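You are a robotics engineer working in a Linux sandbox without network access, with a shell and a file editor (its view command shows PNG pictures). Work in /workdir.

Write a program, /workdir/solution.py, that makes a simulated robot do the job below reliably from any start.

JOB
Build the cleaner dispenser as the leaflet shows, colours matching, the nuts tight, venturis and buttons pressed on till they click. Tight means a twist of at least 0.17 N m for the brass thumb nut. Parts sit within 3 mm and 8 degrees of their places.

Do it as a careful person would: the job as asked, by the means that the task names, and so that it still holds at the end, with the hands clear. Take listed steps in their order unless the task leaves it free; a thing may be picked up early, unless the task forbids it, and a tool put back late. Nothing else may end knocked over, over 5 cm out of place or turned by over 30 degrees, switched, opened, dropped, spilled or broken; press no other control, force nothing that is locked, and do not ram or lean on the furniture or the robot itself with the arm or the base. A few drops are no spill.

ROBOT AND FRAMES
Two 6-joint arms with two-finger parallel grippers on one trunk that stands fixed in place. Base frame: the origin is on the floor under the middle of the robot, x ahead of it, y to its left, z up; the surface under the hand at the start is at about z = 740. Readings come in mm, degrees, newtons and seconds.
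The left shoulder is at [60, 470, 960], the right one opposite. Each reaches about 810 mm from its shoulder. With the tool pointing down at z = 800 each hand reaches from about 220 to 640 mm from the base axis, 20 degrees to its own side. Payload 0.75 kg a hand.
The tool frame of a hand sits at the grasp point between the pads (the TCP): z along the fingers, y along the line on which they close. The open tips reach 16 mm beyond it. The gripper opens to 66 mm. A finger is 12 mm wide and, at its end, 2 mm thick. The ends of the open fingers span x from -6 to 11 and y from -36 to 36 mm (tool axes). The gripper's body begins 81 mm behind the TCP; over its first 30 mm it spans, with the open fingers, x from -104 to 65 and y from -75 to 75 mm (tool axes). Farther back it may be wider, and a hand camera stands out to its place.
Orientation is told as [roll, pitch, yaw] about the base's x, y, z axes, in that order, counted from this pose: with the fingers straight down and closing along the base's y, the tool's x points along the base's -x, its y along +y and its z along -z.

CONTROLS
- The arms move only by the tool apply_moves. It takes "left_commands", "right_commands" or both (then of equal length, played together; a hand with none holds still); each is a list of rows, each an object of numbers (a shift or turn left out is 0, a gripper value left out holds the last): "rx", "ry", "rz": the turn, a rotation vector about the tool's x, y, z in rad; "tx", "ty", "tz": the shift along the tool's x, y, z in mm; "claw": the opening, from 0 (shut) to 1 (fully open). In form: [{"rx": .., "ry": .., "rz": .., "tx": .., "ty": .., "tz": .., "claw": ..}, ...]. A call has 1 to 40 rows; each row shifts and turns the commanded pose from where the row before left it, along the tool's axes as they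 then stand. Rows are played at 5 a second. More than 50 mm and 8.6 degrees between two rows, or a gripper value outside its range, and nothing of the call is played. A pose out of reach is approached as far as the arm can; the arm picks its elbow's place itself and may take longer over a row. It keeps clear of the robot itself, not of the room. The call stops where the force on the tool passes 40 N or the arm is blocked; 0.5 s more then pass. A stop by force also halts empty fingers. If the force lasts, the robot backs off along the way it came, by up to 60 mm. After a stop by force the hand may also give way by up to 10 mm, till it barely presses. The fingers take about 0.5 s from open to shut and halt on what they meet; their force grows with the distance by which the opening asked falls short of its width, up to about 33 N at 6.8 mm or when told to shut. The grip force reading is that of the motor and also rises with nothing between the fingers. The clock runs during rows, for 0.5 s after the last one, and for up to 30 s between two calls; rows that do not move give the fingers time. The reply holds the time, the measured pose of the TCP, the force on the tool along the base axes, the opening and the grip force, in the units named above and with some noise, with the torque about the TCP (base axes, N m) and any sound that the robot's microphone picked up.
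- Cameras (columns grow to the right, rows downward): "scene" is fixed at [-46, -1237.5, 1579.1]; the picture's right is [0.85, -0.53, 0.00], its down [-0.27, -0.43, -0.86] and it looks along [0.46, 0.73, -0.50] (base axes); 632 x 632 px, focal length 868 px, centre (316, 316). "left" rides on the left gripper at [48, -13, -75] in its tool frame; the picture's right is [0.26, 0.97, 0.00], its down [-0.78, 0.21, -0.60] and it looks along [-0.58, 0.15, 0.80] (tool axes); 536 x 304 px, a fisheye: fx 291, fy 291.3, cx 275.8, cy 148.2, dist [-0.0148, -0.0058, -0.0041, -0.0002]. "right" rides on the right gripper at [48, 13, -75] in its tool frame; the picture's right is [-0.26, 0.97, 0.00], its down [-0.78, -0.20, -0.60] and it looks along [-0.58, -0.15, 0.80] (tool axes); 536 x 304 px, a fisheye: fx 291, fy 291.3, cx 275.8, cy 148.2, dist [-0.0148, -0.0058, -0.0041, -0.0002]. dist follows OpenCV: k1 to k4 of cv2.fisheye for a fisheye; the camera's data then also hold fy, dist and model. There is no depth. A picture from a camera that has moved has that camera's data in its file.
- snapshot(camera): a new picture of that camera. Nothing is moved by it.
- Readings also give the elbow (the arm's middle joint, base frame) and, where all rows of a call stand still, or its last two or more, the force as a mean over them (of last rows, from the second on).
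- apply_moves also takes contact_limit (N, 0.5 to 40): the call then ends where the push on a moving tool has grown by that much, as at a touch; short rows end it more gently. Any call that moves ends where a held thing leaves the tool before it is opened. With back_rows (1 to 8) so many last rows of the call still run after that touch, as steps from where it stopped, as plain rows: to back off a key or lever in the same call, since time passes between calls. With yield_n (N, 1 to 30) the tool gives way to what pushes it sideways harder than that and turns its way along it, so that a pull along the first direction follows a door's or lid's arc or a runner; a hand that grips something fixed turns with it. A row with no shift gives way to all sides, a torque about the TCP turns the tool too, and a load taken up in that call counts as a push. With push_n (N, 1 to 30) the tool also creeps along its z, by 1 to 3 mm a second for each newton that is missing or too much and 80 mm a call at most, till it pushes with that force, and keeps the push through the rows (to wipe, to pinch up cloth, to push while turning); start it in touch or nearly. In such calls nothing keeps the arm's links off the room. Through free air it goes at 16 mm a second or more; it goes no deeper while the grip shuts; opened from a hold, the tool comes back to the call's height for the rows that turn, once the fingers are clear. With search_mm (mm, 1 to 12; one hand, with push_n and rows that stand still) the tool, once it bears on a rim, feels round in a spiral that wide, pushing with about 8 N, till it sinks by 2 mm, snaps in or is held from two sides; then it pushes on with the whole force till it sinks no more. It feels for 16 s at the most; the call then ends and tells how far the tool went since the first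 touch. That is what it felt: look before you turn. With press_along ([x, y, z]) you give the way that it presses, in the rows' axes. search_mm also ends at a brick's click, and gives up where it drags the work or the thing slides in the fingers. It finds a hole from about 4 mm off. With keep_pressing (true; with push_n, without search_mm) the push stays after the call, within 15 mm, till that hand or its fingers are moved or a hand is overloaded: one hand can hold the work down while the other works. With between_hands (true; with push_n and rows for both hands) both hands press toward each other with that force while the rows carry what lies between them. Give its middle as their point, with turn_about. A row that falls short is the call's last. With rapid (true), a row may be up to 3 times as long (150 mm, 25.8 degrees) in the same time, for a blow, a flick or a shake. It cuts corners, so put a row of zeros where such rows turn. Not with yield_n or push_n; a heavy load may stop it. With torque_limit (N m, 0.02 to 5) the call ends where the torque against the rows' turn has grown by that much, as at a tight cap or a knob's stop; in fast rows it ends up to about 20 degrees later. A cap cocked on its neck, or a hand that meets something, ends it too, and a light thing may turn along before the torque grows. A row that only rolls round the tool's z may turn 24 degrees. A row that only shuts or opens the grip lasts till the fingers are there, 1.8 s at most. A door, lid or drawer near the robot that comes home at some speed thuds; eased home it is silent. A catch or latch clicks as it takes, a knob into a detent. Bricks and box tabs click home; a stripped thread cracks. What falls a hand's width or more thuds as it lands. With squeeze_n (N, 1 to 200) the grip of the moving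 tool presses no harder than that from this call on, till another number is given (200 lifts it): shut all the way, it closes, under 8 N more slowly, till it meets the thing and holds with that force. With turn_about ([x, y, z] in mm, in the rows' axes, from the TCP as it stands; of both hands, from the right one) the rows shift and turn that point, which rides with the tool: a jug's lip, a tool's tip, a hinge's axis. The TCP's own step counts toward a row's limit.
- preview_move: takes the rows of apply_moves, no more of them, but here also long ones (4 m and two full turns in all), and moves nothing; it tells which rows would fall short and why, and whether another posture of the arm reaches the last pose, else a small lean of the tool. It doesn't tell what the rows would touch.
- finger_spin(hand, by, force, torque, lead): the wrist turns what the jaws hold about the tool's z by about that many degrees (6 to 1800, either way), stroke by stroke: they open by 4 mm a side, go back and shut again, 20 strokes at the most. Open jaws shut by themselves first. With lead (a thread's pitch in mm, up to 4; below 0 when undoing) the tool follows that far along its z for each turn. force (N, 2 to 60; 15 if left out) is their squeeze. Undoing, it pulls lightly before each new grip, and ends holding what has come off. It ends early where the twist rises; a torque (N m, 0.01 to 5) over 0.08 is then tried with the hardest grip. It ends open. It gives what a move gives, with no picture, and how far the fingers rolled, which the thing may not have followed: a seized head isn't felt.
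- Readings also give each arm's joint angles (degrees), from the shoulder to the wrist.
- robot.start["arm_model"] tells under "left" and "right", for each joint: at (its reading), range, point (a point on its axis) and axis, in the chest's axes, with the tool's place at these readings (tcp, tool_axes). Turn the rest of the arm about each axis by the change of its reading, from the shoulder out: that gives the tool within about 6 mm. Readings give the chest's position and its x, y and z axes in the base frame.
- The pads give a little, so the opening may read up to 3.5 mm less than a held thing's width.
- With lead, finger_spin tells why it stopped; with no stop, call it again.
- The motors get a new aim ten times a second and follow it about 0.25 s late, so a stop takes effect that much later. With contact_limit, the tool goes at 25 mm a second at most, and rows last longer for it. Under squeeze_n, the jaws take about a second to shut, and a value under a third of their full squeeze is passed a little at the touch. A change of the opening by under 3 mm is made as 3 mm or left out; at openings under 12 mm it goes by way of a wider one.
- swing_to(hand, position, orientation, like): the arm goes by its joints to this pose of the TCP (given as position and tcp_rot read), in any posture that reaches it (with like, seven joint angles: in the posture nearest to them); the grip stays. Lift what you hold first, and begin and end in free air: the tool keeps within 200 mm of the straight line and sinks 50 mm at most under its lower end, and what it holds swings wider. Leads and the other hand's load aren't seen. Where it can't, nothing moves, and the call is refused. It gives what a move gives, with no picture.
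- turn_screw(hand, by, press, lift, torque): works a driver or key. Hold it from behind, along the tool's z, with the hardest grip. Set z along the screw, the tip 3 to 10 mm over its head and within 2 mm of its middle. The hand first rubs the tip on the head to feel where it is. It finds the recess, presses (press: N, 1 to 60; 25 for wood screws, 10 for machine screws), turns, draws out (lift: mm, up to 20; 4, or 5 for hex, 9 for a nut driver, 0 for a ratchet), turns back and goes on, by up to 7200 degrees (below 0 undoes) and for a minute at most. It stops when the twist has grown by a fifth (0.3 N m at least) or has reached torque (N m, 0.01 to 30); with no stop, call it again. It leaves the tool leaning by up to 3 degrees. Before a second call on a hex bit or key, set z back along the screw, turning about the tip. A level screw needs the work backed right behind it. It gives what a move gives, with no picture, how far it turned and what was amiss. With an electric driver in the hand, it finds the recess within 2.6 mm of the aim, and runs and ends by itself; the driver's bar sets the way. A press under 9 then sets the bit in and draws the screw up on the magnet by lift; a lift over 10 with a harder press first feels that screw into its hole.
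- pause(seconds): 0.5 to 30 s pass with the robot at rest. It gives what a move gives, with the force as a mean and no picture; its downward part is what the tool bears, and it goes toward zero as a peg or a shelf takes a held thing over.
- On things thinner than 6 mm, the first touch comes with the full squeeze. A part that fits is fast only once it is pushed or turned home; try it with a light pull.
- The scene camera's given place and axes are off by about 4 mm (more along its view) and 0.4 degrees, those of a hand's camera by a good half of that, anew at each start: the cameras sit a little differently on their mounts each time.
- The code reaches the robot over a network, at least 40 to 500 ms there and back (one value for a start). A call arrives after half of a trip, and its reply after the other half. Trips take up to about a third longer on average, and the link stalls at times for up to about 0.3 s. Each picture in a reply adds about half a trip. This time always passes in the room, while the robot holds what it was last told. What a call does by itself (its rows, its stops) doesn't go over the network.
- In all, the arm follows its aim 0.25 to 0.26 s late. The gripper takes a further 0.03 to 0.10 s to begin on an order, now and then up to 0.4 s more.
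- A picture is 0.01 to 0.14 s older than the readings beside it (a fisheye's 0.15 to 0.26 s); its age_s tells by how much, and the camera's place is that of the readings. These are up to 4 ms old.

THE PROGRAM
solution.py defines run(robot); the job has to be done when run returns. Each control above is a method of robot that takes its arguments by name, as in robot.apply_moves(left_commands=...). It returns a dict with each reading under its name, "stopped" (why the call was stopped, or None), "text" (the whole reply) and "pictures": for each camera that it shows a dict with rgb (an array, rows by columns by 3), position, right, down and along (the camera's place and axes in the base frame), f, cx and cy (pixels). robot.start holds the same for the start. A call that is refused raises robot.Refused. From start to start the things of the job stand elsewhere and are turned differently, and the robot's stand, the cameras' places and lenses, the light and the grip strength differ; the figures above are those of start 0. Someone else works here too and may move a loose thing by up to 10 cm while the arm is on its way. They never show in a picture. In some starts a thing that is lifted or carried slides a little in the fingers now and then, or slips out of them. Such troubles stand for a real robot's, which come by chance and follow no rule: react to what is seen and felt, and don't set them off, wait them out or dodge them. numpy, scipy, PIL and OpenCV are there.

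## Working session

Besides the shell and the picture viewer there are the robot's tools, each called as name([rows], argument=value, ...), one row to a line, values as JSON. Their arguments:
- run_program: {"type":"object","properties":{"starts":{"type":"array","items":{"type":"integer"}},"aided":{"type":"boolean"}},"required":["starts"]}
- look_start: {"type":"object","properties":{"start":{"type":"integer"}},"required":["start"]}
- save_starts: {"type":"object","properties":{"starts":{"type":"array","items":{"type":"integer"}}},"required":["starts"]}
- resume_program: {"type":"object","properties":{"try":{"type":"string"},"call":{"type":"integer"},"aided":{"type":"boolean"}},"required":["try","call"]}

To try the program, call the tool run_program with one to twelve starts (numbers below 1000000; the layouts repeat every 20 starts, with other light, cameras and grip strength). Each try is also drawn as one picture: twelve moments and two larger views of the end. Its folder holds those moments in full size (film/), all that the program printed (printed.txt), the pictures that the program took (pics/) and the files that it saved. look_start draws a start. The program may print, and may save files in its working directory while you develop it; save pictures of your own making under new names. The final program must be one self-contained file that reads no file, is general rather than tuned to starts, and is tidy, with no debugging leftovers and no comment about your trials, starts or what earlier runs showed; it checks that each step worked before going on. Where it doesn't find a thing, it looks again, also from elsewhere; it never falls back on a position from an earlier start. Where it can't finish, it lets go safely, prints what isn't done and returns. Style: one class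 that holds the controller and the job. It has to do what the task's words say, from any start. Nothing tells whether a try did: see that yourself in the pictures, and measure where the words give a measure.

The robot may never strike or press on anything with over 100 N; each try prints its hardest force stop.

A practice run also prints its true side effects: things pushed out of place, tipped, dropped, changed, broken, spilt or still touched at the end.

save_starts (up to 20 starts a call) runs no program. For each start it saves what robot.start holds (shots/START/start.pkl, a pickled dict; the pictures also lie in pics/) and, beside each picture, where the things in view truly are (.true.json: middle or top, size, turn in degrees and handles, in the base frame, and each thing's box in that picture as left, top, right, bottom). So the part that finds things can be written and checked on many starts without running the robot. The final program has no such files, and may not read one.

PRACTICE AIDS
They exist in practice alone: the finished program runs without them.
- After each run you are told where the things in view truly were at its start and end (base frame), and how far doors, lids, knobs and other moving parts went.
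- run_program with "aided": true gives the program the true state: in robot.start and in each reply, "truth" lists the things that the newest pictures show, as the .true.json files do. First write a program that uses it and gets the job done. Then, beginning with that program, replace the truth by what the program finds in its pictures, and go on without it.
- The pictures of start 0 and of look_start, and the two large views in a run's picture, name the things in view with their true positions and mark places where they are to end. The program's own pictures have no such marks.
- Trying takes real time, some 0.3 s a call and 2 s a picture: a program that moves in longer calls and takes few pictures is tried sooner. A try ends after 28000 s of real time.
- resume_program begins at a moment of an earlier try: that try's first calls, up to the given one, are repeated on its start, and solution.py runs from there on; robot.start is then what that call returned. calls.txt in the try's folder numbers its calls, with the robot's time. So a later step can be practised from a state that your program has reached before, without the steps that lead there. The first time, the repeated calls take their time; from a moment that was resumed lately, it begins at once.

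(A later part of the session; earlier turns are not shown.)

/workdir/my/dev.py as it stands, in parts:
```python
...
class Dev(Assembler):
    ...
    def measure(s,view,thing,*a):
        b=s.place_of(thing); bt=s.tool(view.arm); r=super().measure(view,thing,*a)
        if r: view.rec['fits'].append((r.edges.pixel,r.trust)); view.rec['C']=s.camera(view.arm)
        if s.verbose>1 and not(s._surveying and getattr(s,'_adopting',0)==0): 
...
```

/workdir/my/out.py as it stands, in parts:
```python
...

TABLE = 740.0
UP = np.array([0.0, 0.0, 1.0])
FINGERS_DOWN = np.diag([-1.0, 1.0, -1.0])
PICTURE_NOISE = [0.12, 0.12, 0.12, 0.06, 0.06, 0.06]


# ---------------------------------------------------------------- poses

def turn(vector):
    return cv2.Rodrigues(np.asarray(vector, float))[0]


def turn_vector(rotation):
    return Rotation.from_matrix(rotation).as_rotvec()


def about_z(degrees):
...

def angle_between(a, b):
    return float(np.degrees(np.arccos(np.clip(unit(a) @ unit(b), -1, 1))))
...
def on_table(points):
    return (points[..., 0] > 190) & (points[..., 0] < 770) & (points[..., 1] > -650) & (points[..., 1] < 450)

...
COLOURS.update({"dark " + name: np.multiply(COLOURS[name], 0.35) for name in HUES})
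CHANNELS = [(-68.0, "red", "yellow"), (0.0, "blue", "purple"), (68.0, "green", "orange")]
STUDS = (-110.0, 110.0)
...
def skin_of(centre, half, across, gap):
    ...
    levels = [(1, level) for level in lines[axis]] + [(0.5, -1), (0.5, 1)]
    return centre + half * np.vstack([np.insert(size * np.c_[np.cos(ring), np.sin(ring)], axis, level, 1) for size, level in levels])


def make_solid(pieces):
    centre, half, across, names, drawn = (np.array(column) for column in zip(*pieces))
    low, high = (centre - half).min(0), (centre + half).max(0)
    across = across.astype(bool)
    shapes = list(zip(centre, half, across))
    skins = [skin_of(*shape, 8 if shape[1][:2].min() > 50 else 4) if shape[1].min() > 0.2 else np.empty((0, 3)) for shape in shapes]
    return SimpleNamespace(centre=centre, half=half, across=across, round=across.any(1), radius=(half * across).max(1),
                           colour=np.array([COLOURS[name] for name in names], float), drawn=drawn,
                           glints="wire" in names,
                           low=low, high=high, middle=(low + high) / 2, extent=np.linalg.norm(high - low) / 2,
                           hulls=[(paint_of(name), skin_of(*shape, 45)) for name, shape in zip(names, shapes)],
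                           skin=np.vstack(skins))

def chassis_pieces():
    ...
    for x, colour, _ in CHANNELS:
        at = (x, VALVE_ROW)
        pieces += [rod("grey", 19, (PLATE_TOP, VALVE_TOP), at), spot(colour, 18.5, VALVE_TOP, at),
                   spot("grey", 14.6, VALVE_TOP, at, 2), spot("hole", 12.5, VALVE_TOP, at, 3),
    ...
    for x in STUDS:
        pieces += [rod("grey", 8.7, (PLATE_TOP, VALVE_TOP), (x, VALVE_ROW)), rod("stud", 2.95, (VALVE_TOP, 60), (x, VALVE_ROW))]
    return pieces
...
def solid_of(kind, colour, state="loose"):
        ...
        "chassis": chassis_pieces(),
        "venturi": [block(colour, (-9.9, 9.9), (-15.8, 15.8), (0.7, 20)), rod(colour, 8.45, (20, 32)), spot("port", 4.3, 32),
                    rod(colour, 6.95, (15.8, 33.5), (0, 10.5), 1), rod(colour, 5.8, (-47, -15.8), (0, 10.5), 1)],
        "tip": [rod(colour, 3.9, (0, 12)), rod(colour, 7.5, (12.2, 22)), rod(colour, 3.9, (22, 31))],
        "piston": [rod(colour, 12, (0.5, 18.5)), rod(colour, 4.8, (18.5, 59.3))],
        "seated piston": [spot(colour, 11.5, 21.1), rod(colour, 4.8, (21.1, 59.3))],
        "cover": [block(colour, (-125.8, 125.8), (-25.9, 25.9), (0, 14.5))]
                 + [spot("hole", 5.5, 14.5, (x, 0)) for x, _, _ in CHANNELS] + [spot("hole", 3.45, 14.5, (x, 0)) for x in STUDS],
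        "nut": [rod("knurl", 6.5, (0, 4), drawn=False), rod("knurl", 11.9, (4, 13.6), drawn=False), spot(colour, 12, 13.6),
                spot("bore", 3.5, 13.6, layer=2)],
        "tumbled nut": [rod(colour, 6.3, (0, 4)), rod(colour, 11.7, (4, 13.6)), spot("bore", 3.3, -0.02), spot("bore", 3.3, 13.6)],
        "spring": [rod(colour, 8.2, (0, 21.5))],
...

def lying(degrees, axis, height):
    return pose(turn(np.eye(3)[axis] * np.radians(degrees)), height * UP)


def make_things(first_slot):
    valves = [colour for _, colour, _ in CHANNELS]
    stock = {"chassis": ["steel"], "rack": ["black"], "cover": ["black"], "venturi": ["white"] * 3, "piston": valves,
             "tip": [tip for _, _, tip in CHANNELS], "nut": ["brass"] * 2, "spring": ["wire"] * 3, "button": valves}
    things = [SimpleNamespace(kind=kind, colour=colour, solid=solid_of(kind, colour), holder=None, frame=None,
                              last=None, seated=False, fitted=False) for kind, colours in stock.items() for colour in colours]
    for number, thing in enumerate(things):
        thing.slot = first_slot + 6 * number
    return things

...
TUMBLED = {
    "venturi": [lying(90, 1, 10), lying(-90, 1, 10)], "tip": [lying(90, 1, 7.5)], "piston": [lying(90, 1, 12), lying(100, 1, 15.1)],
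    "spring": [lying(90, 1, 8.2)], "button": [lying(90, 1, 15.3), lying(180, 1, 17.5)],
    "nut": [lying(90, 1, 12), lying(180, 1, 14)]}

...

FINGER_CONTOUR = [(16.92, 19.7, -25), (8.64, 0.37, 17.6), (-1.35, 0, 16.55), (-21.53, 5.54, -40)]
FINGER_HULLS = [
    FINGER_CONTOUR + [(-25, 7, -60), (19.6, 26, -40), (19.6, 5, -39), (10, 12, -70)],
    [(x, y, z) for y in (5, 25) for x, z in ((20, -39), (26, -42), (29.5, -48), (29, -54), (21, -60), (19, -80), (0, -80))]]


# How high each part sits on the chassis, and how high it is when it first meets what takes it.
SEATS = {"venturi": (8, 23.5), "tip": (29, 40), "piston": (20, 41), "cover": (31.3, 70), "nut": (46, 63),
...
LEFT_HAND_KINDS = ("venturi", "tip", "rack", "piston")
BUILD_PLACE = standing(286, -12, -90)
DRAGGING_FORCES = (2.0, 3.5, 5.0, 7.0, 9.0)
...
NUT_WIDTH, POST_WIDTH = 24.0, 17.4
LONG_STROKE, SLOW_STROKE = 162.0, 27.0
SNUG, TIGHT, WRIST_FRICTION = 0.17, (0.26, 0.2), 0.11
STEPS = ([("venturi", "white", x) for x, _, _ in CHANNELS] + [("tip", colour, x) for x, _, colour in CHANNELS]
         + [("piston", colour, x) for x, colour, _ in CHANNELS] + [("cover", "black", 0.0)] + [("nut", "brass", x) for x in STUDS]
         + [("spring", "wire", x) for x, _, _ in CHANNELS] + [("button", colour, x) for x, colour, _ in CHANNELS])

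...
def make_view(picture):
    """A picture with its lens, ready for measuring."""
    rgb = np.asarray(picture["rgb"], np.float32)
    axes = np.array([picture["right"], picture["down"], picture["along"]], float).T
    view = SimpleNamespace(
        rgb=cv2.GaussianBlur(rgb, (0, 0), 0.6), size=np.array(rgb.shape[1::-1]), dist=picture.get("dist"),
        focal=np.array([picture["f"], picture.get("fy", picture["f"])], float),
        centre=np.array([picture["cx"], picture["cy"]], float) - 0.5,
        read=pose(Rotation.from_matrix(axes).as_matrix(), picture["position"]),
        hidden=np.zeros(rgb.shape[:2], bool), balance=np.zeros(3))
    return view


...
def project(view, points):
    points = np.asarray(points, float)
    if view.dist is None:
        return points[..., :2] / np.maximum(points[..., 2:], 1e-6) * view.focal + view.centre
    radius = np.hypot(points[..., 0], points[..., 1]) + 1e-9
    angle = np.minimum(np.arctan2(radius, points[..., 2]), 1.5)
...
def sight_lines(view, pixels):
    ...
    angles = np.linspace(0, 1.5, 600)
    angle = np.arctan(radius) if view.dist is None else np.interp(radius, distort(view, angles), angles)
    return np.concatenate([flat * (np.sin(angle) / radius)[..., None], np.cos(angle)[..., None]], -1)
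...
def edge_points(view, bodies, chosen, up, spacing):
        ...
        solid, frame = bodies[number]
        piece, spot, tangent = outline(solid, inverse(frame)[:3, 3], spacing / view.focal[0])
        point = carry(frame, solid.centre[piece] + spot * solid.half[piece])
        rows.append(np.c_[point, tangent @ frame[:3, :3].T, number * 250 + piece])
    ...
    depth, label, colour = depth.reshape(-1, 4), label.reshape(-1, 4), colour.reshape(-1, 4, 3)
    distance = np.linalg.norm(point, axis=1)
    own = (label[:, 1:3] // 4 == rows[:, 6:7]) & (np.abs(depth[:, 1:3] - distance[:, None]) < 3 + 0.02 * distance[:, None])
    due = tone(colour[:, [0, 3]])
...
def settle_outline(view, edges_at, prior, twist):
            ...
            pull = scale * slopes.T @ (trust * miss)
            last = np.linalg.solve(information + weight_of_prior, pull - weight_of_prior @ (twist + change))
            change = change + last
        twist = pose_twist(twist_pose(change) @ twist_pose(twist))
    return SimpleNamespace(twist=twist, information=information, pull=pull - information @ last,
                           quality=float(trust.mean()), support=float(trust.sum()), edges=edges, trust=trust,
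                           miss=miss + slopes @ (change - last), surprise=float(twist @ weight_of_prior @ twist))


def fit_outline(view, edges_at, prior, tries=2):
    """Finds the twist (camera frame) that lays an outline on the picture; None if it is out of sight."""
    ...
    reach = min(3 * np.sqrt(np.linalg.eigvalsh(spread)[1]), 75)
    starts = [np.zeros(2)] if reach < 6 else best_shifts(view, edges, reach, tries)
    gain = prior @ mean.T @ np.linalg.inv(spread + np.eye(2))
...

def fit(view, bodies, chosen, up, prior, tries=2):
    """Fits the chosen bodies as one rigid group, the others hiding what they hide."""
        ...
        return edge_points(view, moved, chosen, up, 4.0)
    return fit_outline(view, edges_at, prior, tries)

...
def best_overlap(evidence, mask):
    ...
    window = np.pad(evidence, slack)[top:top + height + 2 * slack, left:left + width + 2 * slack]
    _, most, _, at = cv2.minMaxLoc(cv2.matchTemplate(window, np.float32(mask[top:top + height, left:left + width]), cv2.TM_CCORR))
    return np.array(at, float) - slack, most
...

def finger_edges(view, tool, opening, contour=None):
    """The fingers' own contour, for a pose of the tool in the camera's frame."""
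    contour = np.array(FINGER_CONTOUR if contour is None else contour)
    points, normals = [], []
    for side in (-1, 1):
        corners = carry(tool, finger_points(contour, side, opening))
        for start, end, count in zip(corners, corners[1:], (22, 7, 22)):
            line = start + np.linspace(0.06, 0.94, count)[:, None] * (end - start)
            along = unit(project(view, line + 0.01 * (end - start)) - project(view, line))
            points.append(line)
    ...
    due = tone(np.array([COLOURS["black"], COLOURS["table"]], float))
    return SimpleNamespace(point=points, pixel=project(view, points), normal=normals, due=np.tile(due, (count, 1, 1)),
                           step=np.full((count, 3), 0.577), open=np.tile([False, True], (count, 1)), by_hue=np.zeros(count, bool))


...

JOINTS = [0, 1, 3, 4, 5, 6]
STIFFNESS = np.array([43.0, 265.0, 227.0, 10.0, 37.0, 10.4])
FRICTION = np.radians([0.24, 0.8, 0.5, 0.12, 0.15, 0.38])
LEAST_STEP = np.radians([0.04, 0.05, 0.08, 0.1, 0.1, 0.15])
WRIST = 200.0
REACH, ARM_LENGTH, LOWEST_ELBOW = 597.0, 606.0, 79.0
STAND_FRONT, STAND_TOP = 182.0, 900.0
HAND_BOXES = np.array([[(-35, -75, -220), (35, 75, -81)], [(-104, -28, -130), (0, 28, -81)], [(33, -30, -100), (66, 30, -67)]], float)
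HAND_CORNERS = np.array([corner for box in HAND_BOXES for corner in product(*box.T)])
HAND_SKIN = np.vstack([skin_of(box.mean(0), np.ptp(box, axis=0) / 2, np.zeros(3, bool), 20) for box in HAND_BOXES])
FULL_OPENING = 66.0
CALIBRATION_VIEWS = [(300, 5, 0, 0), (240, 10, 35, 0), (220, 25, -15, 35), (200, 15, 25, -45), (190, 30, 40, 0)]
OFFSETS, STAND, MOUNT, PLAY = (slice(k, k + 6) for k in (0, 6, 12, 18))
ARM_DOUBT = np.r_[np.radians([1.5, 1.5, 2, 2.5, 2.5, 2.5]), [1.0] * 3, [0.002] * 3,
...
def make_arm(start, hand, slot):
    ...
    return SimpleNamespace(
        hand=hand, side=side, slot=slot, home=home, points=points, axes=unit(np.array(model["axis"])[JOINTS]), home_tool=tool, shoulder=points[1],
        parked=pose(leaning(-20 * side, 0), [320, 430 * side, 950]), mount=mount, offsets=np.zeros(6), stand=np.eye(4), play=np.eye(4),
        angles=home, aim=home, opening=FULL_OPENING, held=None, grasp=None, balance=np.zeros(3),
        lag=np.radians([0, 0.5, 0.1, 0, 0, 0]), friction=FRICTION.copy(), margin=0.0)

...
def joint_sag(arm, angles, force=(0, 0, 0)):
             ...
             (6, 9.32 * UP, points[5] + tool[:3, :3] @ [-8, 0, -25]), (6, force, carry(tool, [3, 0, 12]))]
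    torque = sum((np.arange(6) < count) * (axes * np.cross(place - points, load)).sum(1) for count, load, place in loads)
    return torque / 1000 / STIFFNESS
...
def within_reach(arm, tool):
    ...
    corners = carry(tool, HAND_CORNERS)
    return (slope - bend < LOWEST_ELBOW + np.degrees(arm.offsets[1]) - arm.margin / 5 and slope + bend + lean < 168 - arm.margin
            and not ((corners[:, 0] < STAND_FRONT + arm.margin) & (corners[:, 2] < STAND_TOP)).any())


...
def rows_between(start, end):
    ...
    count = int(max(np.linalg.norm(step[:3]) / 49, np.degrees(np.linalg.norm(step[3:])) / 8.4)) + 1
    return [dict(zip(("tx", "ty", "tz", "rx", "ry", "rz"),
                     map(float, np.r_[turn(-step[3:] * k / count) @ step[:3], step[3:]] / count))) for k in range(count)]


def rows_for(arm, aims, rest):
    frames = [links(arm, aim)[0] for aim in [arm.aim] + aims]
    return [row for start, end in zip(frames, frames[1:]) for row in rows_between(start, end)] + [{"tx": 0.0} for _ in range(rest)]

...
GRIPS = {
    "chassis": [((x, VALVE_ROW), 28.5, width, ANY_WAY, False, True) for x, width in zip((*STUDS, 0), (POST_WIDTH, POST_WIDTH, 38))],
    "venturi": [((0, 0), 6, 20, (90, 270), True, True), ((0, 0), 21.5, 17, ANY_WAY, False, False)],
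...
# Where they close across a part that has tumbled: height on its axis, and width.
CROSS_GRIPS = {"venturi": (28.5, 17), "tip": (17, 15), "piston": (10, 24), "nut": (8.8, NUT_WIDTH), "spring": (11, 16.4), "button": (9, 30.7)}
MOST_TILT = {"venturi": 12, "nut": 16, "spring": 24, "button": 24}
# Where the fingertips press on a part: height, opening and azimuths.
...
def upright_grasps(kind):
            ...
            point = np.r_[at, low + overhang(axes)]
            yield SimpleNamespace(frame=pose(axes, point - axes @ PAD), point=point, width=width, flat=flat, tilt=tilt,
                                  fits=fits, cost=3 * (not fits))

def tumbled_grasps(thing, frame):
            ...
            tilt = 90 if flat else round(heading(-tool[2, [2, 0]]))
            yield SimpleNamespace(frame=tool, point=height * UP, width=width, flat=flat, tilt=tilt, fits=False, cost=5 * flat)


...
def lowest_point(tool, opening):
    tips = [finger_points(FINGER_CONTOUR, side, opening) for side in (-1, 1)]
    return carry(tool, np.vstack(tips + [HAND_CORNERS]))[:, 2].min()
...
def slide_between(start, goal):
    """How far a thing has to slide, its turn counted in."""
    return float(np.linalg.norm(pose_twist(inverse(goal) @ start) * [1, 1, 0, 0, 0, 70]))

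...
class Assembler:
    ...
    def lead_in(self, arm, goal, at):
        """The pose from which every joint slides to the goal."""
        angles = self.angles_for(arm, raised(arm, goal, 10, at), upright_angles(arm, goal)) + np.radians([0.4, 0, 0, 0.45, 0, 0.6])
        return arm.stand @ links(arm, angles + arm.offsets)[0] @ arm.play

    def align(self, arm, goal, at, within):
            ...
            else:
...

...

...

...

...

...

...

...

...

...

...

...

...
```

```bash
cd /workdir; cp -r src my/src_c11_before_tidy; python3 - <<'E'
import sys; sys.path.insert(0,'my')
from ed import sub
A,B,C,D,G,E_,F,P,H,I,J,K,L=('src/'+n+'.py' for n in 'a_geom b_parts c_vision d_arm d_grasp e_core f_sense g_plan h_handle i_job j_fit k_nut l_build'.split())
# ---- a
sub(A,'''TABLE = 740.0
''','''TABLE = 740.0
TABLE_LOW, TABLE_HIGH = np.array([[190, -650], [770, 450]])
''')
sub(A,'''PICTURE_NOISE = [0.12, 0.12, 0.12, 0.06, 0.06, 0.06]

''','''PICTURE_NOISE = [0.12, 0.12, 0.12, 0.06, 0.06, 0.06]


def require(condition, complaint):
    if not condition:
        raise RuntimeError(complaint)


def insist(stopped):
    """Takes it for a setback if a move was stopped."""
    require(not stopped, stopped)

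''')
sub(A,'''    return (points[..., 0] > 190) & (points[..., 0] < 770) & (points[..., 1] > -650) & (points[..., 1] < 450)''',
'''    return ((points[..., :2] > TABLE_LOW) & (points[..., :2] < TABLE_HIGH)).all(-1)''')
sub(A,'''def angle_between(a, b):''','''def distance_between(start, end, weights):
    """How far two poses are apart, their shifts (mm) and turns (rad) weighted."""
    return float(np.linalg.norm(pose_twist(inverse(start) @ end) * weights))


def angle_between(a, b):''')
# ---- b
sub(B,'''    return centre + half * np.vstack([np.insert(size * np.c_[np.cos(ring), np.sin(ring)], axis, level, 1) for size, level in levels])''',
'''    circle = np.c_[np.cos(ring), np.sin(ring)]
    return centre + half * np.vstack([np.insert(size * circle, axis, level, 1) for size, level in levels])''')
sub(B,'''    skins = [skin_of(*shape, 8 if shape[1][:2].min() > 50 else 4) if shape[1].min() > 0.2 else np.empty((0, 3)) for shape in shapes]
    return SimpleNamespace(centre=centre, half=half, across=across, round=across.any(1), radius=(half * across).max(1),
                           colour=np.array([COLOURS[name] for name in names], float), drawn=drawn,
                           glints="wire" in names,
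                           low=low, high=high, middle=(low + high) / 2, extent=np.linalg.norm(high - low) / 2,
                           hulls=[(paint_of(name), skin_of(*shape, 45)) for name, shape in zip(names, shapes)],
                           skin=np.vstack(skins))''',
'''    skins = [skin_of(*shape, 8 if shape[1][:2].min() > 50 else 4) for shape in shapes if shape[1].min() > 0.2]
    return SimpleNamespace(
        centre=centre, half=half, across=across, round=across.any(1), radius=(half * across).max(1),
        colour=np.array([COLOURS[name] for name in names], float), drawn=drawn, glints="wire" in names,
        low=low, high=high, middle=(low + high) / 2, extent=np.linalg.norm(high - low) / 2, skin=np.vstack(skins),
        hulls=[(paint_of(name), skin_of(*shape, 45)) for name, shape in zip(names, shapes)])''')
sub(B,'''def make_solid(pieces):
''','''def make_solid(pieces):
    """A shape made of blocks and rods, with what is needed to draw it and to keep clear of it."""
''')
sub(B,'''        pieces += [rod("grey", 8.7, (PLATE_TOP, VALVE_TOP), (x, VALVE_ROW)), rod("stud", 2.95, (VALVE_TOP, 60), (x, VALVE_ROW))]''',
'''        at = (x, VALVE_ROW)
        pieces += [rod("grey", 8.7, (PLATE_TOP, VALVE_TOP), at), rod("stud", 2.95, (VALVE_TOP, 60), at)]''')
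sub(B,'''        "venturi": [block(colour, (-9.9, 9.9), (-15.8, 15.8), (0.7, 20)), rod(colour, 8.45, (20, 32)), spot("port", 4.3, 32),
                    rod(colour, 6.95, (15.8, 33.5), (0, 10.5), 1), rod(colour, 5.8, (-47, -15.8), (0, 10.5), 1)],''',
'''        "venturi": [block(colour, (-9.9, 9.9), (-15.8, 15.8), (0.7, 20)),
                    rod(colour, 8.45, (20, 32)), spot("port", 4.3, 32),
                    rod(colour, 6.95, (15.8, 33.5), (0, 10.5), 1), rod(colour, 5.8, (-47, -15.8), (0, 10.5), 1)],''')
sub(B,'''        "cover": [block(colour, (-125.8, 125.8), (-25.9, 25.9), (0, 14.5))]
                 + [spot("hole", 5.5, 14.5, (x, 0)) for x, _, _ in CHANNELS] + [spot("hole", 3.45, 14.5, (x, 0)) for x in STUDS],
        "nut": [rod("knurl", 6.5, (0, 4), drawn=False), rod("knurl", 11.9, (4, 13.6), drawn=False), spot(colour, 12, 13.6),
                spot("bore", 3.5, 13.6, layer=2)],
        "tumbled nut": [rod(colour, 6.3, (0, 4)), rod(colour, 11.7, (4, 13.6)), spot("bore", 3.3, -0.02), spot("bore", 3.3, 13.6)],''',
'''        "cover": [block(colour, (-125.8, 125.8), (-25.9, 25.9), (0, 14.5)),
                  *(spot("hole", 5.5, 14.5, (x, 0)) for x, _, _ in CHANNELS),
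                  *(spot("hole", 3.45, 14.5, (x, 0)) for x in STUDS)],
        "nut": [rod("knurl", 6.5, (0, 4), drawn=False), rod("knurl", 11.9, (4, 13.6), drawn=False),
                spot(colour, 12, 13.6), spot("bore", 3.5, 13.6, layer=2)],
        "tumbled nut": [rod(colour, 6.3, (0, 4)), rod(colour, 11.7, (4, 13.6)),
                        spot("bore", 3.3, -0.02), spot("bore", 3.3, 13.6)],''')
sub(B,'''def make_things(first_slot):
''','''def make_things(first_slot):
    """All that the job needs, not yet found. A thing's slot is its place among the estimated unknowns."""
''')
sub(B,'''    things = [SimpleNamespace(kind=kind, colour=colour, solid=solid_of(kind, colour), holder=None, frame=None,
                              last=None, seated=False, fitted=False) for kind, colours in stock.items() for colour in colours]
    for number, thing in enumerate(things):
        thing.slot = first_slot + 6 * number
    return things''','''    parts = [(kind, colour) for kind, colours in stock.items() for colour in colours]
    return [SimpleNamespace(kind=kind, colour=colour, solid=solid_of(kind, colour), slot=first_slot + 6 * number,
                            holder=None, frame=None, last=None, seated=False, fitted=False)
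            for number, (kind, colour) in enumerate(parts)]''')
sub(B,'''    "venturi": [lying(90, 1, 10), lying(-90, 1, 10)], "tip": [lying(90, 1, 7.5)], "piston": [lying(90, 1, 12), lying(100, 1, 15.1)],
    "spring": [lying(90, 1, 8.2)], "button": [lying(90, 1, 15.3), lying(180, 1, 17.5)],
    "nut": [lying(90, 1, 12), lying(180, 1, 14)]}''',
'''    "venturi": [lying(90, 10), lying(-90, 10)], "tip": [lying(90, 7.5)], "piston": [lying(90, 12), lying(100, 15.1)],
    "spring": [lying(90, 8.2)], "button": [lying(90, 15.3), lying(180, 17.5)], "nut": [lying(90, 12), lying(180, 14)]}''')
sub(B,'''def lying(degrees, axis, height):
    return pose(turn(np.eye(3)[axis] * np.radians(degrees)), height * UP)''','''def lying(degrees, height):
    return pose(turn([0, np.radians(degrees), 0]), height * UP)''')
sub(B,'''FINGER_CONTOUR = [(16.92, 19.7, -25), (8.64, 0.37, 17.6), (-1.35, 0, 16.55), (-21.53, 5.54, -40)]
FINGER_HULLS = [
    FINGER_CONTOUR + [(-25, 7, -60), (19.6, 26, -40), (19.6, 5, -39), (10, 12, -70)],
    [(x, y, z) for y in (5, 25) for x, z in ((20, -39), (26, -42), (29.5, -48), (29, -54), (21, -60), (19, -80), (0, -80))]]


''','''# A finger's outline in the tool's frame, counted from its pad.
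FINGER_CONTOUR = [(16.92, 19.7, -25), (8.64, 0.37, 17.6), (-1.35, 0, 16.55), (-21.53, 5.54, -40)]
KNUCKLE = [(20, -39), (26, -42), (29.5, -48), (29, -54), (21, -60), (19, -80), (0, -80)]
FINGER_HULLS = [FINGER_CONTOUR + [(-25, 7, -60), (19.6, 26, -40), (19.6, 5, -39), (10, 12, -70)],
                [(x, y, z) for y in (5, 25) for x, z in KNUCKLE]]

''')
sub(B,'''STEPS = ([("venturi", "white", x) for x, _, _ in CHANNELS] + [("tip", colour, x) for x, _, colour in CHANNELS]
         + [("piston", colour, x) for x, colour, _ in CHANNELS] + [("cover", "black", 0.0)] + [("nut", "brass", x) for x in STUDS]
         + [("spring", "wire", x) for x, _, _ in CHANNELS] + [("button", colour, x) for x, colour, _ in CHANNELS])''',
'''# The leaflet: each step's part, its colour and its place along the chassis.
STEPS = [*(("venturi", "white", x) for x, _, _ in CHANNELS),
         *(("tip", colour, x) for x, _, colour in CHANNELS),
         *(("piston", colour, x) for x, colour, _ in CHANNELS),
         ("cover", "black", 0.0),
         *(("nut", "brass", x) for x in STUDS),
         *(("spring", "wire", x) for x, _, _ in CHANNELS),
         *(("button", colour, x) for x, colour, _ in CHANNELS)]''')
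sub(B,'''CHANNELS = [(-68.0''','''# Each channel's place along the chassis, its colour and that of its metering tip.
CHANNELS = [(-68.0''')
sub(B,'''BUILD_PLACE = standing''','''# Where both arms reach the chassis from above.
BUILD_PLACE = standing''')
sub(B,'''LONG_STROKE, SLOW_STROKE = 162.0, 27.0
SNUG,''','''LONG_STROKE, SLOW_STROKE = 162.0, 27.0
# Twists, in N m.
SNUG,''')
# ---- c
sub(C,'''    view = SimpleNamespace(
        rgb=cv2.GaussianBlur(rgb, (0, 0), 0.6), size=np.array(rgb.shape[1::-1]), dist=picture.get("dist"),
        focal=np.array([picture["f"], picture.get("fy", picture["f"])], float),''','''    return SimpleNamespace(
        rgb=cv2.GaussianBlur(rgb, (0, 0), 0.6), size=np.array(rgb.shape[1::-1]), dist=picture["dist"],
        focal=np.array([picture["f"], picture["fy"]], float),''')
sub(C,'''balance=np.zeros(3))
    return view
''','''balance=np.zeros(3))
''')
sub(C,'''"""A picture with its lens, ready for measuring."""''','''"""A hand camera's picture with its fisheye lens, ready for measuring."""''')
sub(C,'''    if view.dist is None:
        return points[..., :2] / np.maximum(points[..., 2:], 1e-6) * view.focal + view.centre
''','')
sub(C,'''np.arctan(radius) if view.dist is None else np.interp''','np.interp')
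sub(C,'''        piece, spot, tangent = outline(solid, inverse(frame)[:3, 3], spacing / view.focal[0])
        point = carry(frame, solid.centre[piece] + spot * solid.half[piece])''','''        piece, place, tangent = outline(solid, inverse(frame)[:3, 3], spacing / view.focal[0])
        point = carry(frame, solid.centre[piece] + place * solid.half[piece])''')
sub(C,'''    distance = np.linalg.norm(point, axis=1)
    own = (label[:, 1:3] // 4 == rows[:, 6:7]) & (np.abs(depth[:, 1:3] - distance[:, None]) < 3 + 0.02 * distance[:, None])''',
'''    distance = np.linalg.norm(point, axis=1, keepdims=True)
    own = (label[:, 1:3] // 4 == rows[:, 6:7]) & (np.abs(depth[:, 1:3] - distance) < 3 + 0.02 * distance)''')
sub(C,'''            last = np.linalg.solve(information + weight_of_prior, pull - weight_of_prior @ (twist + change))
            change = change + last
''','''            change = change + np.linalg.solve(information + weight_of_prior, pull - weight_of_prior @ (twist + change))
''')
sub(C,'''    return SimpleNamespace(twist=twist, information=information, pull=pull - information @ last,
                           quality=float(trust.mean()), support=float(trust.sum()), edges=edges, trust=trust,
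                           miss=miss + slopes @ (change - last), surprise=float(twist @ weight_of_prior @ twist))''',
'''    return SimpleNamespace(twist=twist, information=information, quality=float(trust.mean()),
                           support=float(trust.sum()), surprise=float(twist @ weight_of_prior @ twist))''')
sub(C,'''def fit_outline(view, edges_at, prior, tries=2):''','''def fit_outline(view, edges_at, prior):''')
sub(C,'''best_shifts(view, edges, reach, tries)''','''best_shifts(view, edges, reach, 2)''')
sub(C,'''def fit(view, bodies, chosen, up, prior, tries=2):''','''def fit(view, bodies, chosen, up, prior):''')
sub(C,'''    return fit_outline(view, edges_at, prior, tries)''','''    return fit_outline(view, edges_at, prior)''')
sub(C,'''    _, most, _, at = cv2.minMaxLoc(cv2.matchTemplate(window, np.float32(mask[top:top + height, left:left + width]), cv2.TM_CCORR))''',
'''    shape = np.float32(mask[top:top + height, left:left + width])
    _, most, _, at = cv2.minMaxLoc(cv2.matchTemplate(window, shape, cv2.TM_CCORR))''')
sub(C,'''def finger_edges(view, tool, opening, contour=None):''','''def finger_edges(view, tool, opening):''')
sub(C,'''    contour = np.array(FINGER_CONTOUR if contour is None else contour)
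''','')
sub(C,'finger_points(contour, side, opening)','finger_points(FINGER_CONTOUR, side, opening)')
sub(C,'''    return SimpleNamespace(point=points, pixel=project(view, points), normal=normals, due=np.tile(due, (count, 1, 1)),
                           step=np.full((count, 3), 0.577), open=np.tile([False, True], (count, 1)), by_hue=np.zeros(count, bool))''',
'''    return SimpleNamespace(point=points, pixel=project(view, points), normal=normals, due=np.tile(due, (count, 1, 1)),
                           step=np.full((count, 3), 0.577), open=np.tile([False, True], (count, 1)),
                           by_hue=np.zeros(count, bool))''')
sub(C,'''    for side in (-1, 1):
        for hull in FINGER_HULLS:
            corners = carry(tool, finger_points(hull, side, opening))
            between = corners[:, None, None] + np.linspace(0, 0.5, 4)[:, None] * (corners[None] - corners[:, None])[:, :, None]
            cv2.fillConvexPoly(mask, cv2.convexHull(np.round(project(view, between.reshape(-1, 3))).astype(np.int32)), 1)''',
'''    for side, hull in product((-1, 1), FINGER_HULLS):
        corners = carry(tool, finger_points(hull, side, opening))
        chords = [corners[:, None] + share * (corners - corners[:, None]) for share in np.linspace(0, 0.5, 4)]
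        pixels = project(view, np.reshape(chords, (-1, 3)))
        cv2.fillConvexPoly(mask, cv2.convexHull(np.round(pixels).astype(np.int32)), 1)''')
# ---- d_arm
sub(D,'''HAND_BOXES = np.array([[(-35, -75, -220), (35, 75, -81)], [(-104, -28, -130), (0, 28, -81)], [(33, -30, -100), (66, 30, -67)]], float)''',
'''HAND_BOXES = np.array([[(-35, -75, -220), (35, 75, -81)], [(-104, -28, -130), (0, 28, -81)],
                       [(33, -30, -100), (66, 30, -67)]], float)''')
sub(D,'''JOINTS = [0, 1, 3, 4, 5, 6]
''','''# The six readings that belong to a joint; its stiffness (N m per rad), its friction and the least step that it makes.
JOINTS = [0, 1, 3, 4, 5, 6]
''')
sub(D,'''CALIBRATION_VIEWS = [''','''# Distance, tilt, swerve and spin of the hand.
CALIBRATION_VIEWS = [''')
sub(D,'''OFFSETS, STAND, MOUNT, PLAY =''','''# An arm's unknowns: the joints' offsets, the shoulder's and the camera's pose, and what changes with the posture.
OFFSETS, STAND, MOUNT, PLAY =''')
sub(D,'''        hand=hand, side=side, slot=slot, home=home, points=points, axes=unit(np.array(model["axis"])[JOINTS]), home_tool=tool, shoulder=points[1],
        parked=pose(leaning(-20 * side, 0), [320, 430 * side, 950]), mount=mount, offsets=np.zeros(6), stand=np.eye(4), play=np.eye(4),
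        angles=home, aim=home, opening=FULL_OPENING, held=None, grasp=None, balance=np.zeros(3),
        lag=np.radians([0, 0.5, 0.1, 0, 0, 0]), friction=FRICTION.copy(), margin=0.0)''',
'''        hand=hand, side=side, slot=slot, home=home, home_tool=tool, shoulder=points[1], points=points,
        axes=unit(np.array(model["axis"])[JOINTS]), parked=pose(leaning(-20 * side, 0), [320, 430 * side, 950]),
        offsets=np.zeros(6), stand=np.eye(4), mount=mount, play=np.eye(4), balance=np.zeros(3),
        lag=np.radians([0, 0.5, 0.1, 0, 0, 0]), friction=FRICTION.copy(), margin=0.0,
        angles=home, aim=home, opening=FULL_OPENING, torque=np.zeros(3), held=None, grasp=None)''')
sub(D,'''    torque = sum((np.arange(6) < count) * (axes * np.cross(place - points, load)).sum(1) for count, load, place in loads)''',
'''    torque = sum((np.arange(6) < count) * (axes * np.cross(at - points, load)).sum(1) for count, load, at in loads)''')
sub(D,'''    return (slope - bend < LOWEST_ELBOW + np.degrees(arm.offsets[1]) - arm.margin / 5 and slope + bend + lean < 168 - arm.margin
''','''    return (slope - bend < LOWEST_ELBOW + np.degrees(arm.offsets[1]) - arm.margin / 5
            and slope + bend + lean < 168 - arm.margin
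''')
sub(D,'''    return [dict(zip(("tx", "ty", "tz", "rx", "ry", "rz"),
                     map(float, np.r_[turn(-step[3:] * k / count) @ step[:3], step[3:]] / count))) for k in range(count)]''',
'''    twists = [np.r_[turn(-step[3:] * k / count) @ step[:3], step[3:]] / count for k in range(count)]
    return [dict(zip(("tx", "ty", "tz", "rx", "ry", "rz"), twist.tolist())) for twist in twists]''')
sub(D,'''    return [row for start, end in zip(frames, frames[1:]) for row in rows_between(start, end)] + [{"tx": 0.0} for _ in range(rest)]''',
'''    rows = [row for start, end in zip(frames, frames[1:]) for row in rows_between(start, end)]
    return rows + [{"tx": 0.0} for _ in range(rest)]''')
sub(D,'''def rows_for(arm, aims, rest):
''','''def rows_for(arm, aims, rest):
    """The rows that take an arm through joint aims, and some more that stand still."""
''')
# ---- d_grasp
sub(G,'''    "chassis": [((x, VALVE_ROW), 28.5, width, ANY_WAY, False, True) for x, width in zip((*STUDS, 0), (POST_WIDTH, POST_WIDTH, 38))],''',
'''    "chassis": [*(((x, VALVE_ROW), 28.5, POST_WIDTH, ANY_WAY, False, True) for x in STUDS),
                ((0, VALVE_ROW), 28.5, 38, ANY_WAY, False, True)],''')
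sub(G,'''"nut": (8.8, NUT_WIDTH), "spring": (11, 16.4), "button": (9, 30.7)}''','''"nut": (8.8, NUT_WIDTH),
               "spring": (11, 16.4), "button": (9, 30.7)}''')
sub(G,'''            yield SimpleNamespace(frame=tool, point=height * UP, width=width, flat=flat, tilt=tilt, fits=False, cost=5 * flat)''',
'''            yield SimpleNamespace(frame=tool, point=height * UP, width=width, flat=flat, tilt=tilt,
                                  fits=False, cost=5 * flat)''')
sub(G,'''            yield SimpleNamespace(frame=pose(axes, point - axes @ PAD), point=point, width=width, flat=flat, tilt=tilt,
                                  fits=fits, cost=3 * (not fits))''','''            yield SimpleNamespace(frame=pose(axes, point - axes @ PAD), point=point, width=width, flat=flat, tilt=tilt,
                                  fits=fits, cost=3 * (not fits))''')
sub(G,'''    return float(np.linalg.norm(pose_twist(inverse(goal) @ start) * [1, 1, 0, 0, 0, 70]))''','''    return distance_between(goal, start, [1, 1, 0, 0, 0, 70])''')
# ---- e
sub(E_,'''        angles = self.angles_for(arm, raised(arm, goal, 10, at), upright_angles(arm, goal)) + np.radians([0.4, 0, 0, 0.45, 0, 0.6])
        return arm.stand @ links(arm, angles + arm.offsets)[0] @ arm.play''','''        angles = self.angles_for(arm, raised(arm, goal, 10, at), upright_angles(arm, goal))
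        return arm.stand @ links(arm, angles + RUN_UP + arm.offsets)[0] @ arm.play''')
sub(D,'''WRIST = 200.0
''','''RUN_UP = np.radians([0.4, 0, 0, 0.45, 0, 0.6])
WRIST = 200.0
''')
# ---- f
sub(F,'''            self.doubt -= shared @ np.linalg.solve(np.eye(6) + result.information @ prior, result.information) @ shared.T
''','''            weight = np.linalg.solve(np.eye(6) + result.information @ prior, result.information)
            self.doubt -= shared @ weight @ shared.T
''')
sub(F,'''        view.hidden = finger_mask(view, inverse(arm.mount), arm.opening)
        return result
''','''        view.hidden = finger_mask(view, inverse(arm.mount), arm.opening)
''')
sub(F,'''        arm, hidden = view.arm, view.hidden
''','''        arm = view.arm
''')
sub(F,'np.zeros_like(hidden)','np.zeros_like(view.hidden)')
sub(F,'''        marks = {colour: [middle for _, middle in blobs_in(view.paints[colour] & ~view.hidden, 15)] for _, colour, _ in CHANNELS}
        from_base, guesses = inverse(self.camera(view.arm)), []
        for (start, first, _), (end, second, _) in combinations(CHANNELS, 2):
            for ends, (row, height) in product(product(marks[first], marks[second]), ((LABEL_ROW, PLATE_TOP), (VALVE_ROW, VALVE_TOP))):
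                a, b = self.on_level(view, np.array(ends), TABLE + height)''','''        marks = {colour: [middle for _, middle in blobs_in(view.paints[colour] & ~view.hidden, 15)]
                 for _, colour, _ in CHANNELS}
        rows = (LABEL_ROW, PLATE_TOP), (VALVE_ROW, VALVE_TOP)
        from_base, guesses = inverse(self.camera(view.arm)), []
        for (start, first, _), (end, second, _) in combinations(CHANNELS, 2):
            for ends, (row, height) in product(product(marks[first], marks[second]), rows):
                a, b = self.on_level(view, np.array(ends), TABLE + height)''')
sub(F,'''        """Finds the chassis afresh, looking first where it last was."""
        near = (530, 0, TABLE) if self.chassis.frame is None else carry(self.chassis.frame, [0, -20, 0])
        for point, angles in [(near, (0, 0, 0)), (near, (10, 30, 0)), (near, (10, -30, 0))] + list(self.survey_spots(arm)):''',
'''        """Finds the chassis afresh, looking first where it last was, or else straight ahead."""
        near = STRAIGHT_AHEAD if self.chassis.frame is None else carry(self.chassis.frame, [0, -20, 0])
        first_looks = [(near, angles) for angles in ((0, 0), (10, 30), (10, -30))]
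        for point, angles in first_looks + list(self.survey_spots(arm)):''')
sub(F,'''            frame = standing(*self.on_level(view, pixel, TABLE + centre[2])[:2], yaw) @ shift(-centre[0], -centre[1], 0) @ rest
''','''            x, y, _ = self.on_level(view, pixel, TABLE + centre[2])
            frame = standing(x, y, yaw) @ shift(-centre[0], -centre[1], 0) @ rest
''')
sub(F,'''            rivals = {thing.kind: solid_of(thing.kind, thing.colour, "tumbled" if self.upset else "loose") for thing in self.things[1:]
                      if thing.colour == colour or paint_of(thing.colour) == paint != "plain"}
            for blob, middle in blobs_in(view.paints[colour] & ~taken, 40):
                guesses = []
                for kind, solid in rivals.items():
                    like, is_cut = SimpleNamespace(kind=kind, solid=solid), kind in ROUND_KINDS and (blob & brink).any()
                    for rest in [] if is_cut else [shift(0, 0, 3 * (kind == "tip"))] + self.upset * TUMBLED.get(kind, []):
''','''            rivals = {thing.kind: solid_of(thing.kind, thing.colour, state) for thing in self.things[1:]
                      if thing.colour == colour or paint_of(thing.colour) == paint != "plain"}
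            for blob, middle in blobs_in(view.paints[colour] & ~taken, 40):
                guesses = []
                for kind, solid in rivals.items():
                    if kind in ROUND_KINDS and (blob & brink).any():
                        continue
                    like = SimpleNamespace(kind=kind, solid=solid)
                    for rest in [shift(0, 0, 3 * (kind == "tip"))] + self.upset * TUMBLED.get(kind, []):
''')
sub(F,'''constant_values=True), 2)
''','''constant_values=True), 2)
        state = "tumbled" if self.upset else "loose"
''')
sub(F,'''        """The share of a thing's place in a picture that has its colour; not a number if too little of it is in sight."""
        others = [other for other in self.known() if other is not thing and other is not thing.holder and other.kind != "rack"]''',
'''        """The share of a thing's place in a picture that has its colour; not a number if too little is in sight."""
        others = [other for other in self.known() if not is_among(other, (thing, thing.holder, self.rack))]''')
sub(A,'''# ---------------------------------------------------------------- poses
''','''def is_among(thing, things):
    return any(thing is other for other in things)


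# ---------------------------------------------------------------- poses
''')
sub(F,'''        self.travel(arm, viewpoint(arm, np.asarray(point, float), distance, *angles), None if arm.held else FULL_OPENING)''',
'''        tool = viewpoint(arm, np.asarray(point, float), distance, *angles)
        self.travel(arm, tool, None if arm.held else FULL_OPENING)''')
sub(F,'''        """Points of an arm's side of the table to look at, and how to turn the hand; later rounds look from elsewhere."""
        spots = [(420, 170), (580, 200), (640, 330), (470, 330)] if arm.side > 0 else [(400, -270), (560, -270), (640, -420), (480, -440)]
        for angles in ((0, 0, 0), (15, 35, 0), (15, -35, 0)):
            for x, y in spots + [(330, 0), (520, 0), (280, 250 * arm.side)] * any(angles):''',
'''        """Points of the table to look at, and how to turn the hand; later rounds look from elsewhere."""
        for angles in ((0, 0), (15, 35), (15, -35)):
            for x, y in TABLE_SIDES[arm.hand] + [(330, 0), (520, 0), (280, 250 * arm.side)] * any(angles):''')
sub(D,'''# An arm's unknowns''','''# Points to look at, so that the pictures cover the table.
STRAIGHT_AHEAD = (530, 0, TABLE)
TABLE_SIDES = {"left": [(420, 170), (580, 200), (640, 330), (470, 330)],
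               "right": [(400, -270), (560, -270), (640, -420), (480, -440)]}
# An arm's unknowns''')
sub(F,'''            self.review(self.look_at(arm, point, 280, *angles), *[thing for thing in self.known() if thing.holder is None])''',
'''            on_the_table = [thing for thing in self.known() if thing.holder is None]
            self.review(self.look_at(arm, point, 280, *angles), *on_the_table)''')
# ---- g
sub(P,'''                if not hasattr(thing.holder, "hand") and not any(thing is other for other in without)]''','''                if not is_among(thing.holder, self.arms) and not is_among(thing, without)]''')
sub(P,'''        return min(((self.pose_cost(arm, place @ inverse(frame), width, obstacles), place) for place in alike(thing, goal)),
                   key=lambda option: option[0])''','''        options = [(self.pose_cost(arm, place @ inverse(frame), width, obstacles), place) for place in alike(thing, goal)]
        return min(options, key=lambda option: option[0])''')
sub(P,'''"""The best grasp for rolling a tumbled part toward upright where it lies, with the pose that it ends in; or None."""''','''"""The best grasp for rolling a tumbled part upright where it lies, with the pose that it ends in; or None."""''')
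sub(P,'''        """Handy poses on the table for a thing that rests like this, clear of the others and of some points; the best first."""
        turns = [about_z(-90)] if is_upright(rest) else [about_z(degrees) @ rest[:3, :3] for degrees in range(0, 360, 30)]
        poses = [resting(thing.solid, axes, thing.solid.middle, np.zeros(2)) for axes in turns]
        outline = np''','''        """Handy poses on the table for a thing that rests like this, clear of the others and of some points."""
        turns = [about_z(-90)] if is_upright(rest) else [about_z(yaw) @ rest[:3, :3] for yaw in range(0, 360, 30)]
        poses = [resting(thing.solid, axes, thing.solid.middle, np.zeros(2)) for axes in turns]
        footprint = np''')
sub(P,'spots[:, None] + outline','spots[:, None] + footprint')
sub(P,'''            spot = spots[cost.argmin()]
            cost[np.linalg.norm(spots - spot, axis=1) < 40] = np.inf
            yield from (shift(*spot, 0) @ frame for frame in poses)''','''            best = spots[cost.argmin()]
            cost[np.linalg.norm(spots - best, axis=1) < 40] = np.inf
            yield from (shift(*best, 0) @ frame for frame in poses)''')
sub(F,'''        return self.tool(thing) if hasattr(thing, "hand") else''','''        return self.tool(thing) if is_among(thing, self.arms) else''')
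sub(F,'''        if hasattr(thing, "hand"):''','''        if is_among(thing, self.arms):''')
# ---- h
sub(H,'''    def insist(self, stopped):
        if stopped:
            raise RuntimeError(stopped)

''','')
sub(H,'''"""Does a step, taking it up again after each setback, and keeping farther from the arms' limits where they were met."""''','''"""Does a step, taking it up again after each setback; where an arm met its limits, farther from them."""''')
sub(H,'''                low = min(lowest_point(tool, width), carry(tool @ load.frame, load.solid.skin)[:, 2].min() if load else np.inf)
''','''                low = lowest_point(tool, width)
                if load:
                    low = min(low, carry(tool @ load.frame, load.solid.skin)[:, 2].min())
''')
sub(H,'''        if thing.frame is None or np.linalg.norm(pose_twist(inverse(expected) @ self.place_of(thing)) * [1, 1, 1, 50, 50, 50]) > 12:
            raise RuntimeError(f"the {thing.kind} is not where it was")''','''        require(thing.frame is not None and distance_between(expected, self.place_of(thing), [1] * 3 + [50] * 3) < 12,
                f"the {thing.kind} is not where it was")''')
sub(H,'''        self.put_down(thing, arm, pose(axes, point * [1, 0, 1] - axes @ grasp.point), [0.8, 0.25, 0.8, spin, 2, spin], point)''',
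'''        centred = pose(axes, point * [1, 0, 1] - axes @ grasp.point)
        self.put_down(thing, arm, centred, [0.8, 0.25, 0.8, spin, 2, spin], point)''')
sub(H,'''"""Sets a thing on a free and handy place, clear of some points; or a neighbour that hems it in; or else rakes it nearer."""''',
'''"""Sets a thing, or a neighbour that hems it in, on a free place clear of some points; or rakes it nearer."""''')
# ---- i
sub(I,'''"""The next stop on the chassis's way, and its holds: both hands on the posts, or else one on the middle valve."""''','''"""The chassis's next stop, and its holds: both hands on the posts, or else one on the middle valve."""''')
sub(I,'''        self.insist(not self.remeasure(self.look(arm), chassis, [6, 6, 0, 0, 0, 2]) and "the chassis is not where it was")''','''        require(self.remeasure(self.look(arm), chassis, [6, 6, 0, 0, 0, 2]), "the chassis is not where it was")''')
sub(I,'''        self.insist(abs(arm.opening - grasp.width) > 3 and "the fingers did not close on the chassis")''','''        require(abs(arm.opening - grasp.width) <= 3, "the fingers did not close on the chassis")''')
sub(I,'''        way = unit(np.ravel([((goal - self.chassis.frame) @ grip)[:3, 3] for _, grip in grips]))
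        for force in DRAGGING_FORCES:
            stopped = self.play_together([(arm, self.dragging_aims(arm, grip, goal, force / len(grips))) for arm, grip in grips])
            posts = [carry(self.tool(arm) @ inverse(grip), [x, VALVE_ROW, 0]) for (arm, grip), x in zip((grips[0], grips[-1]), STUDS)]
            self.chassis.frame = standing(*np.mean(posts, 0)[:2], heading(posts[1] - posts[0])) @ shift(0, -VALVE_ROW, 0)
            if stopped or np.ravel([((goal - self.chassis.frame) @ grip)[:3, 3] for _, grip in grips]) @ way < 6:
                return''','''        def way_left():
            return np.ravel([((goal - self.chassis.frame) @ grip)[:3, 3] for _, grip in grips])

        way = unit(way_left())
        for force in np.divide(DRAGGING_FORCES, len(grips)):
            stopped = self.play_together([(arm, self.dragging_aims(arm, grip, goal, force)) for arm, grip in grips])
            first, last = (carry(self.tool(arm) @ inverse(grip), [x, VALVE_ROW, 0])
                           for (arm, grip), x in zip((grips[0], grips[-1]), STUDS))
            self.chassis.frame = standing(*(first + last)[:2] / 2, heading(last - first)) @ shift(0, -VALVE_ROW, 0)
            if stopped or way_left() @ way < 6:
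                return''')
sub(I,'''            self.clear_way(swept(cover.solid.skin, cover.frame, shift(*pull) @ cover.frame), 18 if hooked else 30, cover)''','''            zone = swept(cover.solid.skin, cover.frame, shift(*pull) @ cover.frame)
            self.clear_way(zone, 18 if hooked else 30, cover)''')
sub(I,'''        self.insist(strain(arm, touch(0, first)) == np.inf and f"the {thing.kind} is too far away")''','''        require(strain(arm, touch(0, first)) < np.inf, f"the {thing.kind} is too far away")''')
sub(I,'''        self.insist(thing.frame is None and f"the {thing.kind} is not where it was")''','''        require(thing.frame is not None, f"the {thing.kind} is not where it was")''')
# ---- j
sub(J,'''        return raised(arm, self.chassis.frame @ seat @ shift(0, 0, level) @ inverse(thing.frame), height - level, thing.frame[:3, 3])''','''        tool = self.chassis.frame @ seat @ shift(0, 0, level) @ inverse(thing.frame)
        return raised(arm, tool, height - level, thing.frame[:3, 3])''')
sub(J,'''            self.insist(not seen and not self.share_shown(view, thing) > 0.75 and f"the {thing.kind} is not to be seen in the fingers")''','''            require(seen or self.share_shown(view, thing) > 0.75, f"the {thing.kind} is not to be seen in the fingers")''')
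sub(J,'''            return levelled(self.place_of(thing), self.place_of(thing)[2, 3] + height + above) @ pose(leaning(azimuth, tilt), [0, 0, 0]) @ shift(*-FINGERTIP)

        cost, arm, way = min(((self.pose_cost(arm, touch(*way, 0), opening - 13, obstacles) + way[1] / 2, arm, way)
                              for arm in self.arms for way in product(azimuths, range(0, 25, 4))), key=lambda option: option[0])
        if cost == np.inf:
            raise RuntimeError(f"no way to press the {thing.kind}")''','''            top = levelled(self.place_of(thing), self.place_of(thing)[2, 3] + height + above)
            return top @ pose(leaning(azimuth, tilt), [0, 0, 0]) @ shift(*-FINGERTIP)

        options = [(self.pose_cost(arm, touch(*way, 0), opening - 13, obstacles) + way[1] / 2, arm, way)
                   for arm in self.arms for way in product(azimuths, range(0, 25, 4))]
        cost, arm, way = min(options, key=lambda option: option[0])
        require(cost < np.inf, f"no way to press the {thing.kind}")''')
sub(J,'''        return any(word in line for line in self.heard.splitlines() if line.startswith("heard") for word in ("snap", "click"))''','''        sounds = [line for line in self.heard.splitlines() if line.startswith("heard")]
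        return any("snap" in sound or "click" in sound for sound in sounds)''')
sub(J,'''        for swerve in (None, 35, -35):
            view = self.look(arm) if swerve is None else self.look_at(arm, carry(self.chassis.frame, seat[:3, 3]), 150, 5, swerve)
            self.measure(view, self.chassis)
            seen = self.share_shown(view, thing) > 0.6 if thing.kind == "piston" else self.remeasure(view, thing, [2, 2, 5, 6, 6, 0])
''','''        for swerve in (0, 35, -35):
            point = carry(self.chassis.frame, seat[:3, 3])
            view = self.look_at(arm, point, 150, 5, swerve) if swerve else self.look(arm)
            self.measure(view, self.chassis)
            if thing.kind == "piston":
                seen = self.share_shown(view, thing) > 0.6
            else:
                seen = self.remeasure(view, thing, [2, 2, 5, 6, 6, 0])
''')
sub(J,'''"""Takes up the handiest of some parts, or the one that lies amiss on the chassis; if none is handy, one is made so."""''','''"""Takes up the handiest of some parts, or the one that lies amiss on the chassis."""''')
sub(J,'''        self.insist(not easiest and f"no way to set the {parts[0].kind} in")''','''        require(easiest, f"no way to set the {parts[0].kind} in")''')
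sub(J,'''            options = [(thing, self.choose_grasp(arm, thing, goal, suits)) for thing in near]
            thing, grasp = min(options, key=lambda option: (option[1].cost if option[1] else np.inf, self.place_of(option[0])[0, 3]))
''','''            near.sort(key=lambda thing: self.place_of(thing)[0, 3])
            options = [(thing, self.choose_grasp(arm, thing, goal, suits)) for thing in near]
            thing, grasp = min(options, key=lambda option: option[1].cost if option[1] else np.inf)
''')
sub(J,'''if thing.holder is self.chassis] or parts
''','''if thing.holder is self.chassis] or list(parts)
''')
sub(J,'''            venturi = min((thing for thing in self.things if thing.kind == "venturi"), key=lambda thing: abs(thing.frame[0, 3] - x))
            return shift(*carry(venturi.frame, [0, 0, 32])[:2], SEATS[kind][0])
        return shift(x, VENTURI_ROW if kind == "venturi" else VALVE_ROW, SEATS[kind][0] + THREAD_LENGTH * (kind == "nut"))''',
'''            ports = [carry(thing.frame, 32 * UP) for thing in self.things if thing.kind == "venturi"]
            return shift(*min(ports, key=lambda port: abs(port[0] - x))[:2], SEATS[kind][0])
        row = VENTURI_ROW if kind == "venturi" else VALVE_ROW
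        return shift(x, row, SEATS[kind][0] + THREAD_LENGTH * (kind == "nut"))''')
sub(J,'''    def seat_for(self, kind, x):
''','''    def seat_for(self, kind, x):
        """Where a part is set on the chassis."""
''')
sub(J,'''            self.insist(not self.has_clicked() and f"the {kind} has not clicked")''','''            require(self.has_clicked(), f"the {kind} has not clicked")''')
# ---- k
sub(K,'''"""The tool at a nut, rolled clockwise. Only the wrist's joints have to move to keep the pads' middle on the nut."""''','''"""The tool at a nut, rolled clockwise, so that only the wrist's joints move to keep the pads on the nut."""''')
sub(K,'''"""One stroke of the wrist, so many degrees to either side. Tells whether the twist has reached a limit (N m)."""''','''"""One stroke of the wrist, so many degrees to either side. Tells whether the twist has reached a limit."""''')
sub(K,'''        if not self.measure(self.look(arm), nut):
            raise RuntimeError("the nut is not to be seen on its stud")''','''        require(self.measure(self.look(arm), nut), "the nut is not to be seen on its stud")''')
sub(K,'''        if abs(arm.opening - NUT_WIDTH) > 2:
            raise RuntimeError("the fingers did not close on the nut")''','''        require(abs(arm.opening - NUT_WIDTH) <= 2, "the fingers did not close on the nut")''')
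sub(K,'''        self.insist(not reached and stopped)''','''        require(reached or not stopped, stopped)''')
import glob
for f in glob.glob('/workdir/src/*.py'):
    s=open(f).read(); open(f,'w').write(s.replace('self.insist(','insist('))
sub('my/dev.py',"view.rec['fits'].append((r.edges.pixel,r.trust)); ","")
E
python3 my/build.py my/out.py; python3 my/lint.py; awk 'length>120{print FILENAME":"FNR":"$0}' src/*.py; grep -n "insist(" src/*.py | grep -v "self.glide\|self.settle\|self.swing"
```

```text
2078 lines
unused top []
dups []
unused methods []
unused fields []
unused in for_fitting {'arm'}
unused in on_valve {'arm'}
undefined []
lines 2079 >120 1 >130 0 max 122
src/g_plan.py:28:        options = [(self.pose_cost(arm, place @ inverse(frame), width, obstacles), place) for place in alike(thing, goal)]
src/a_geom.py:23:def insist(stopped):
```

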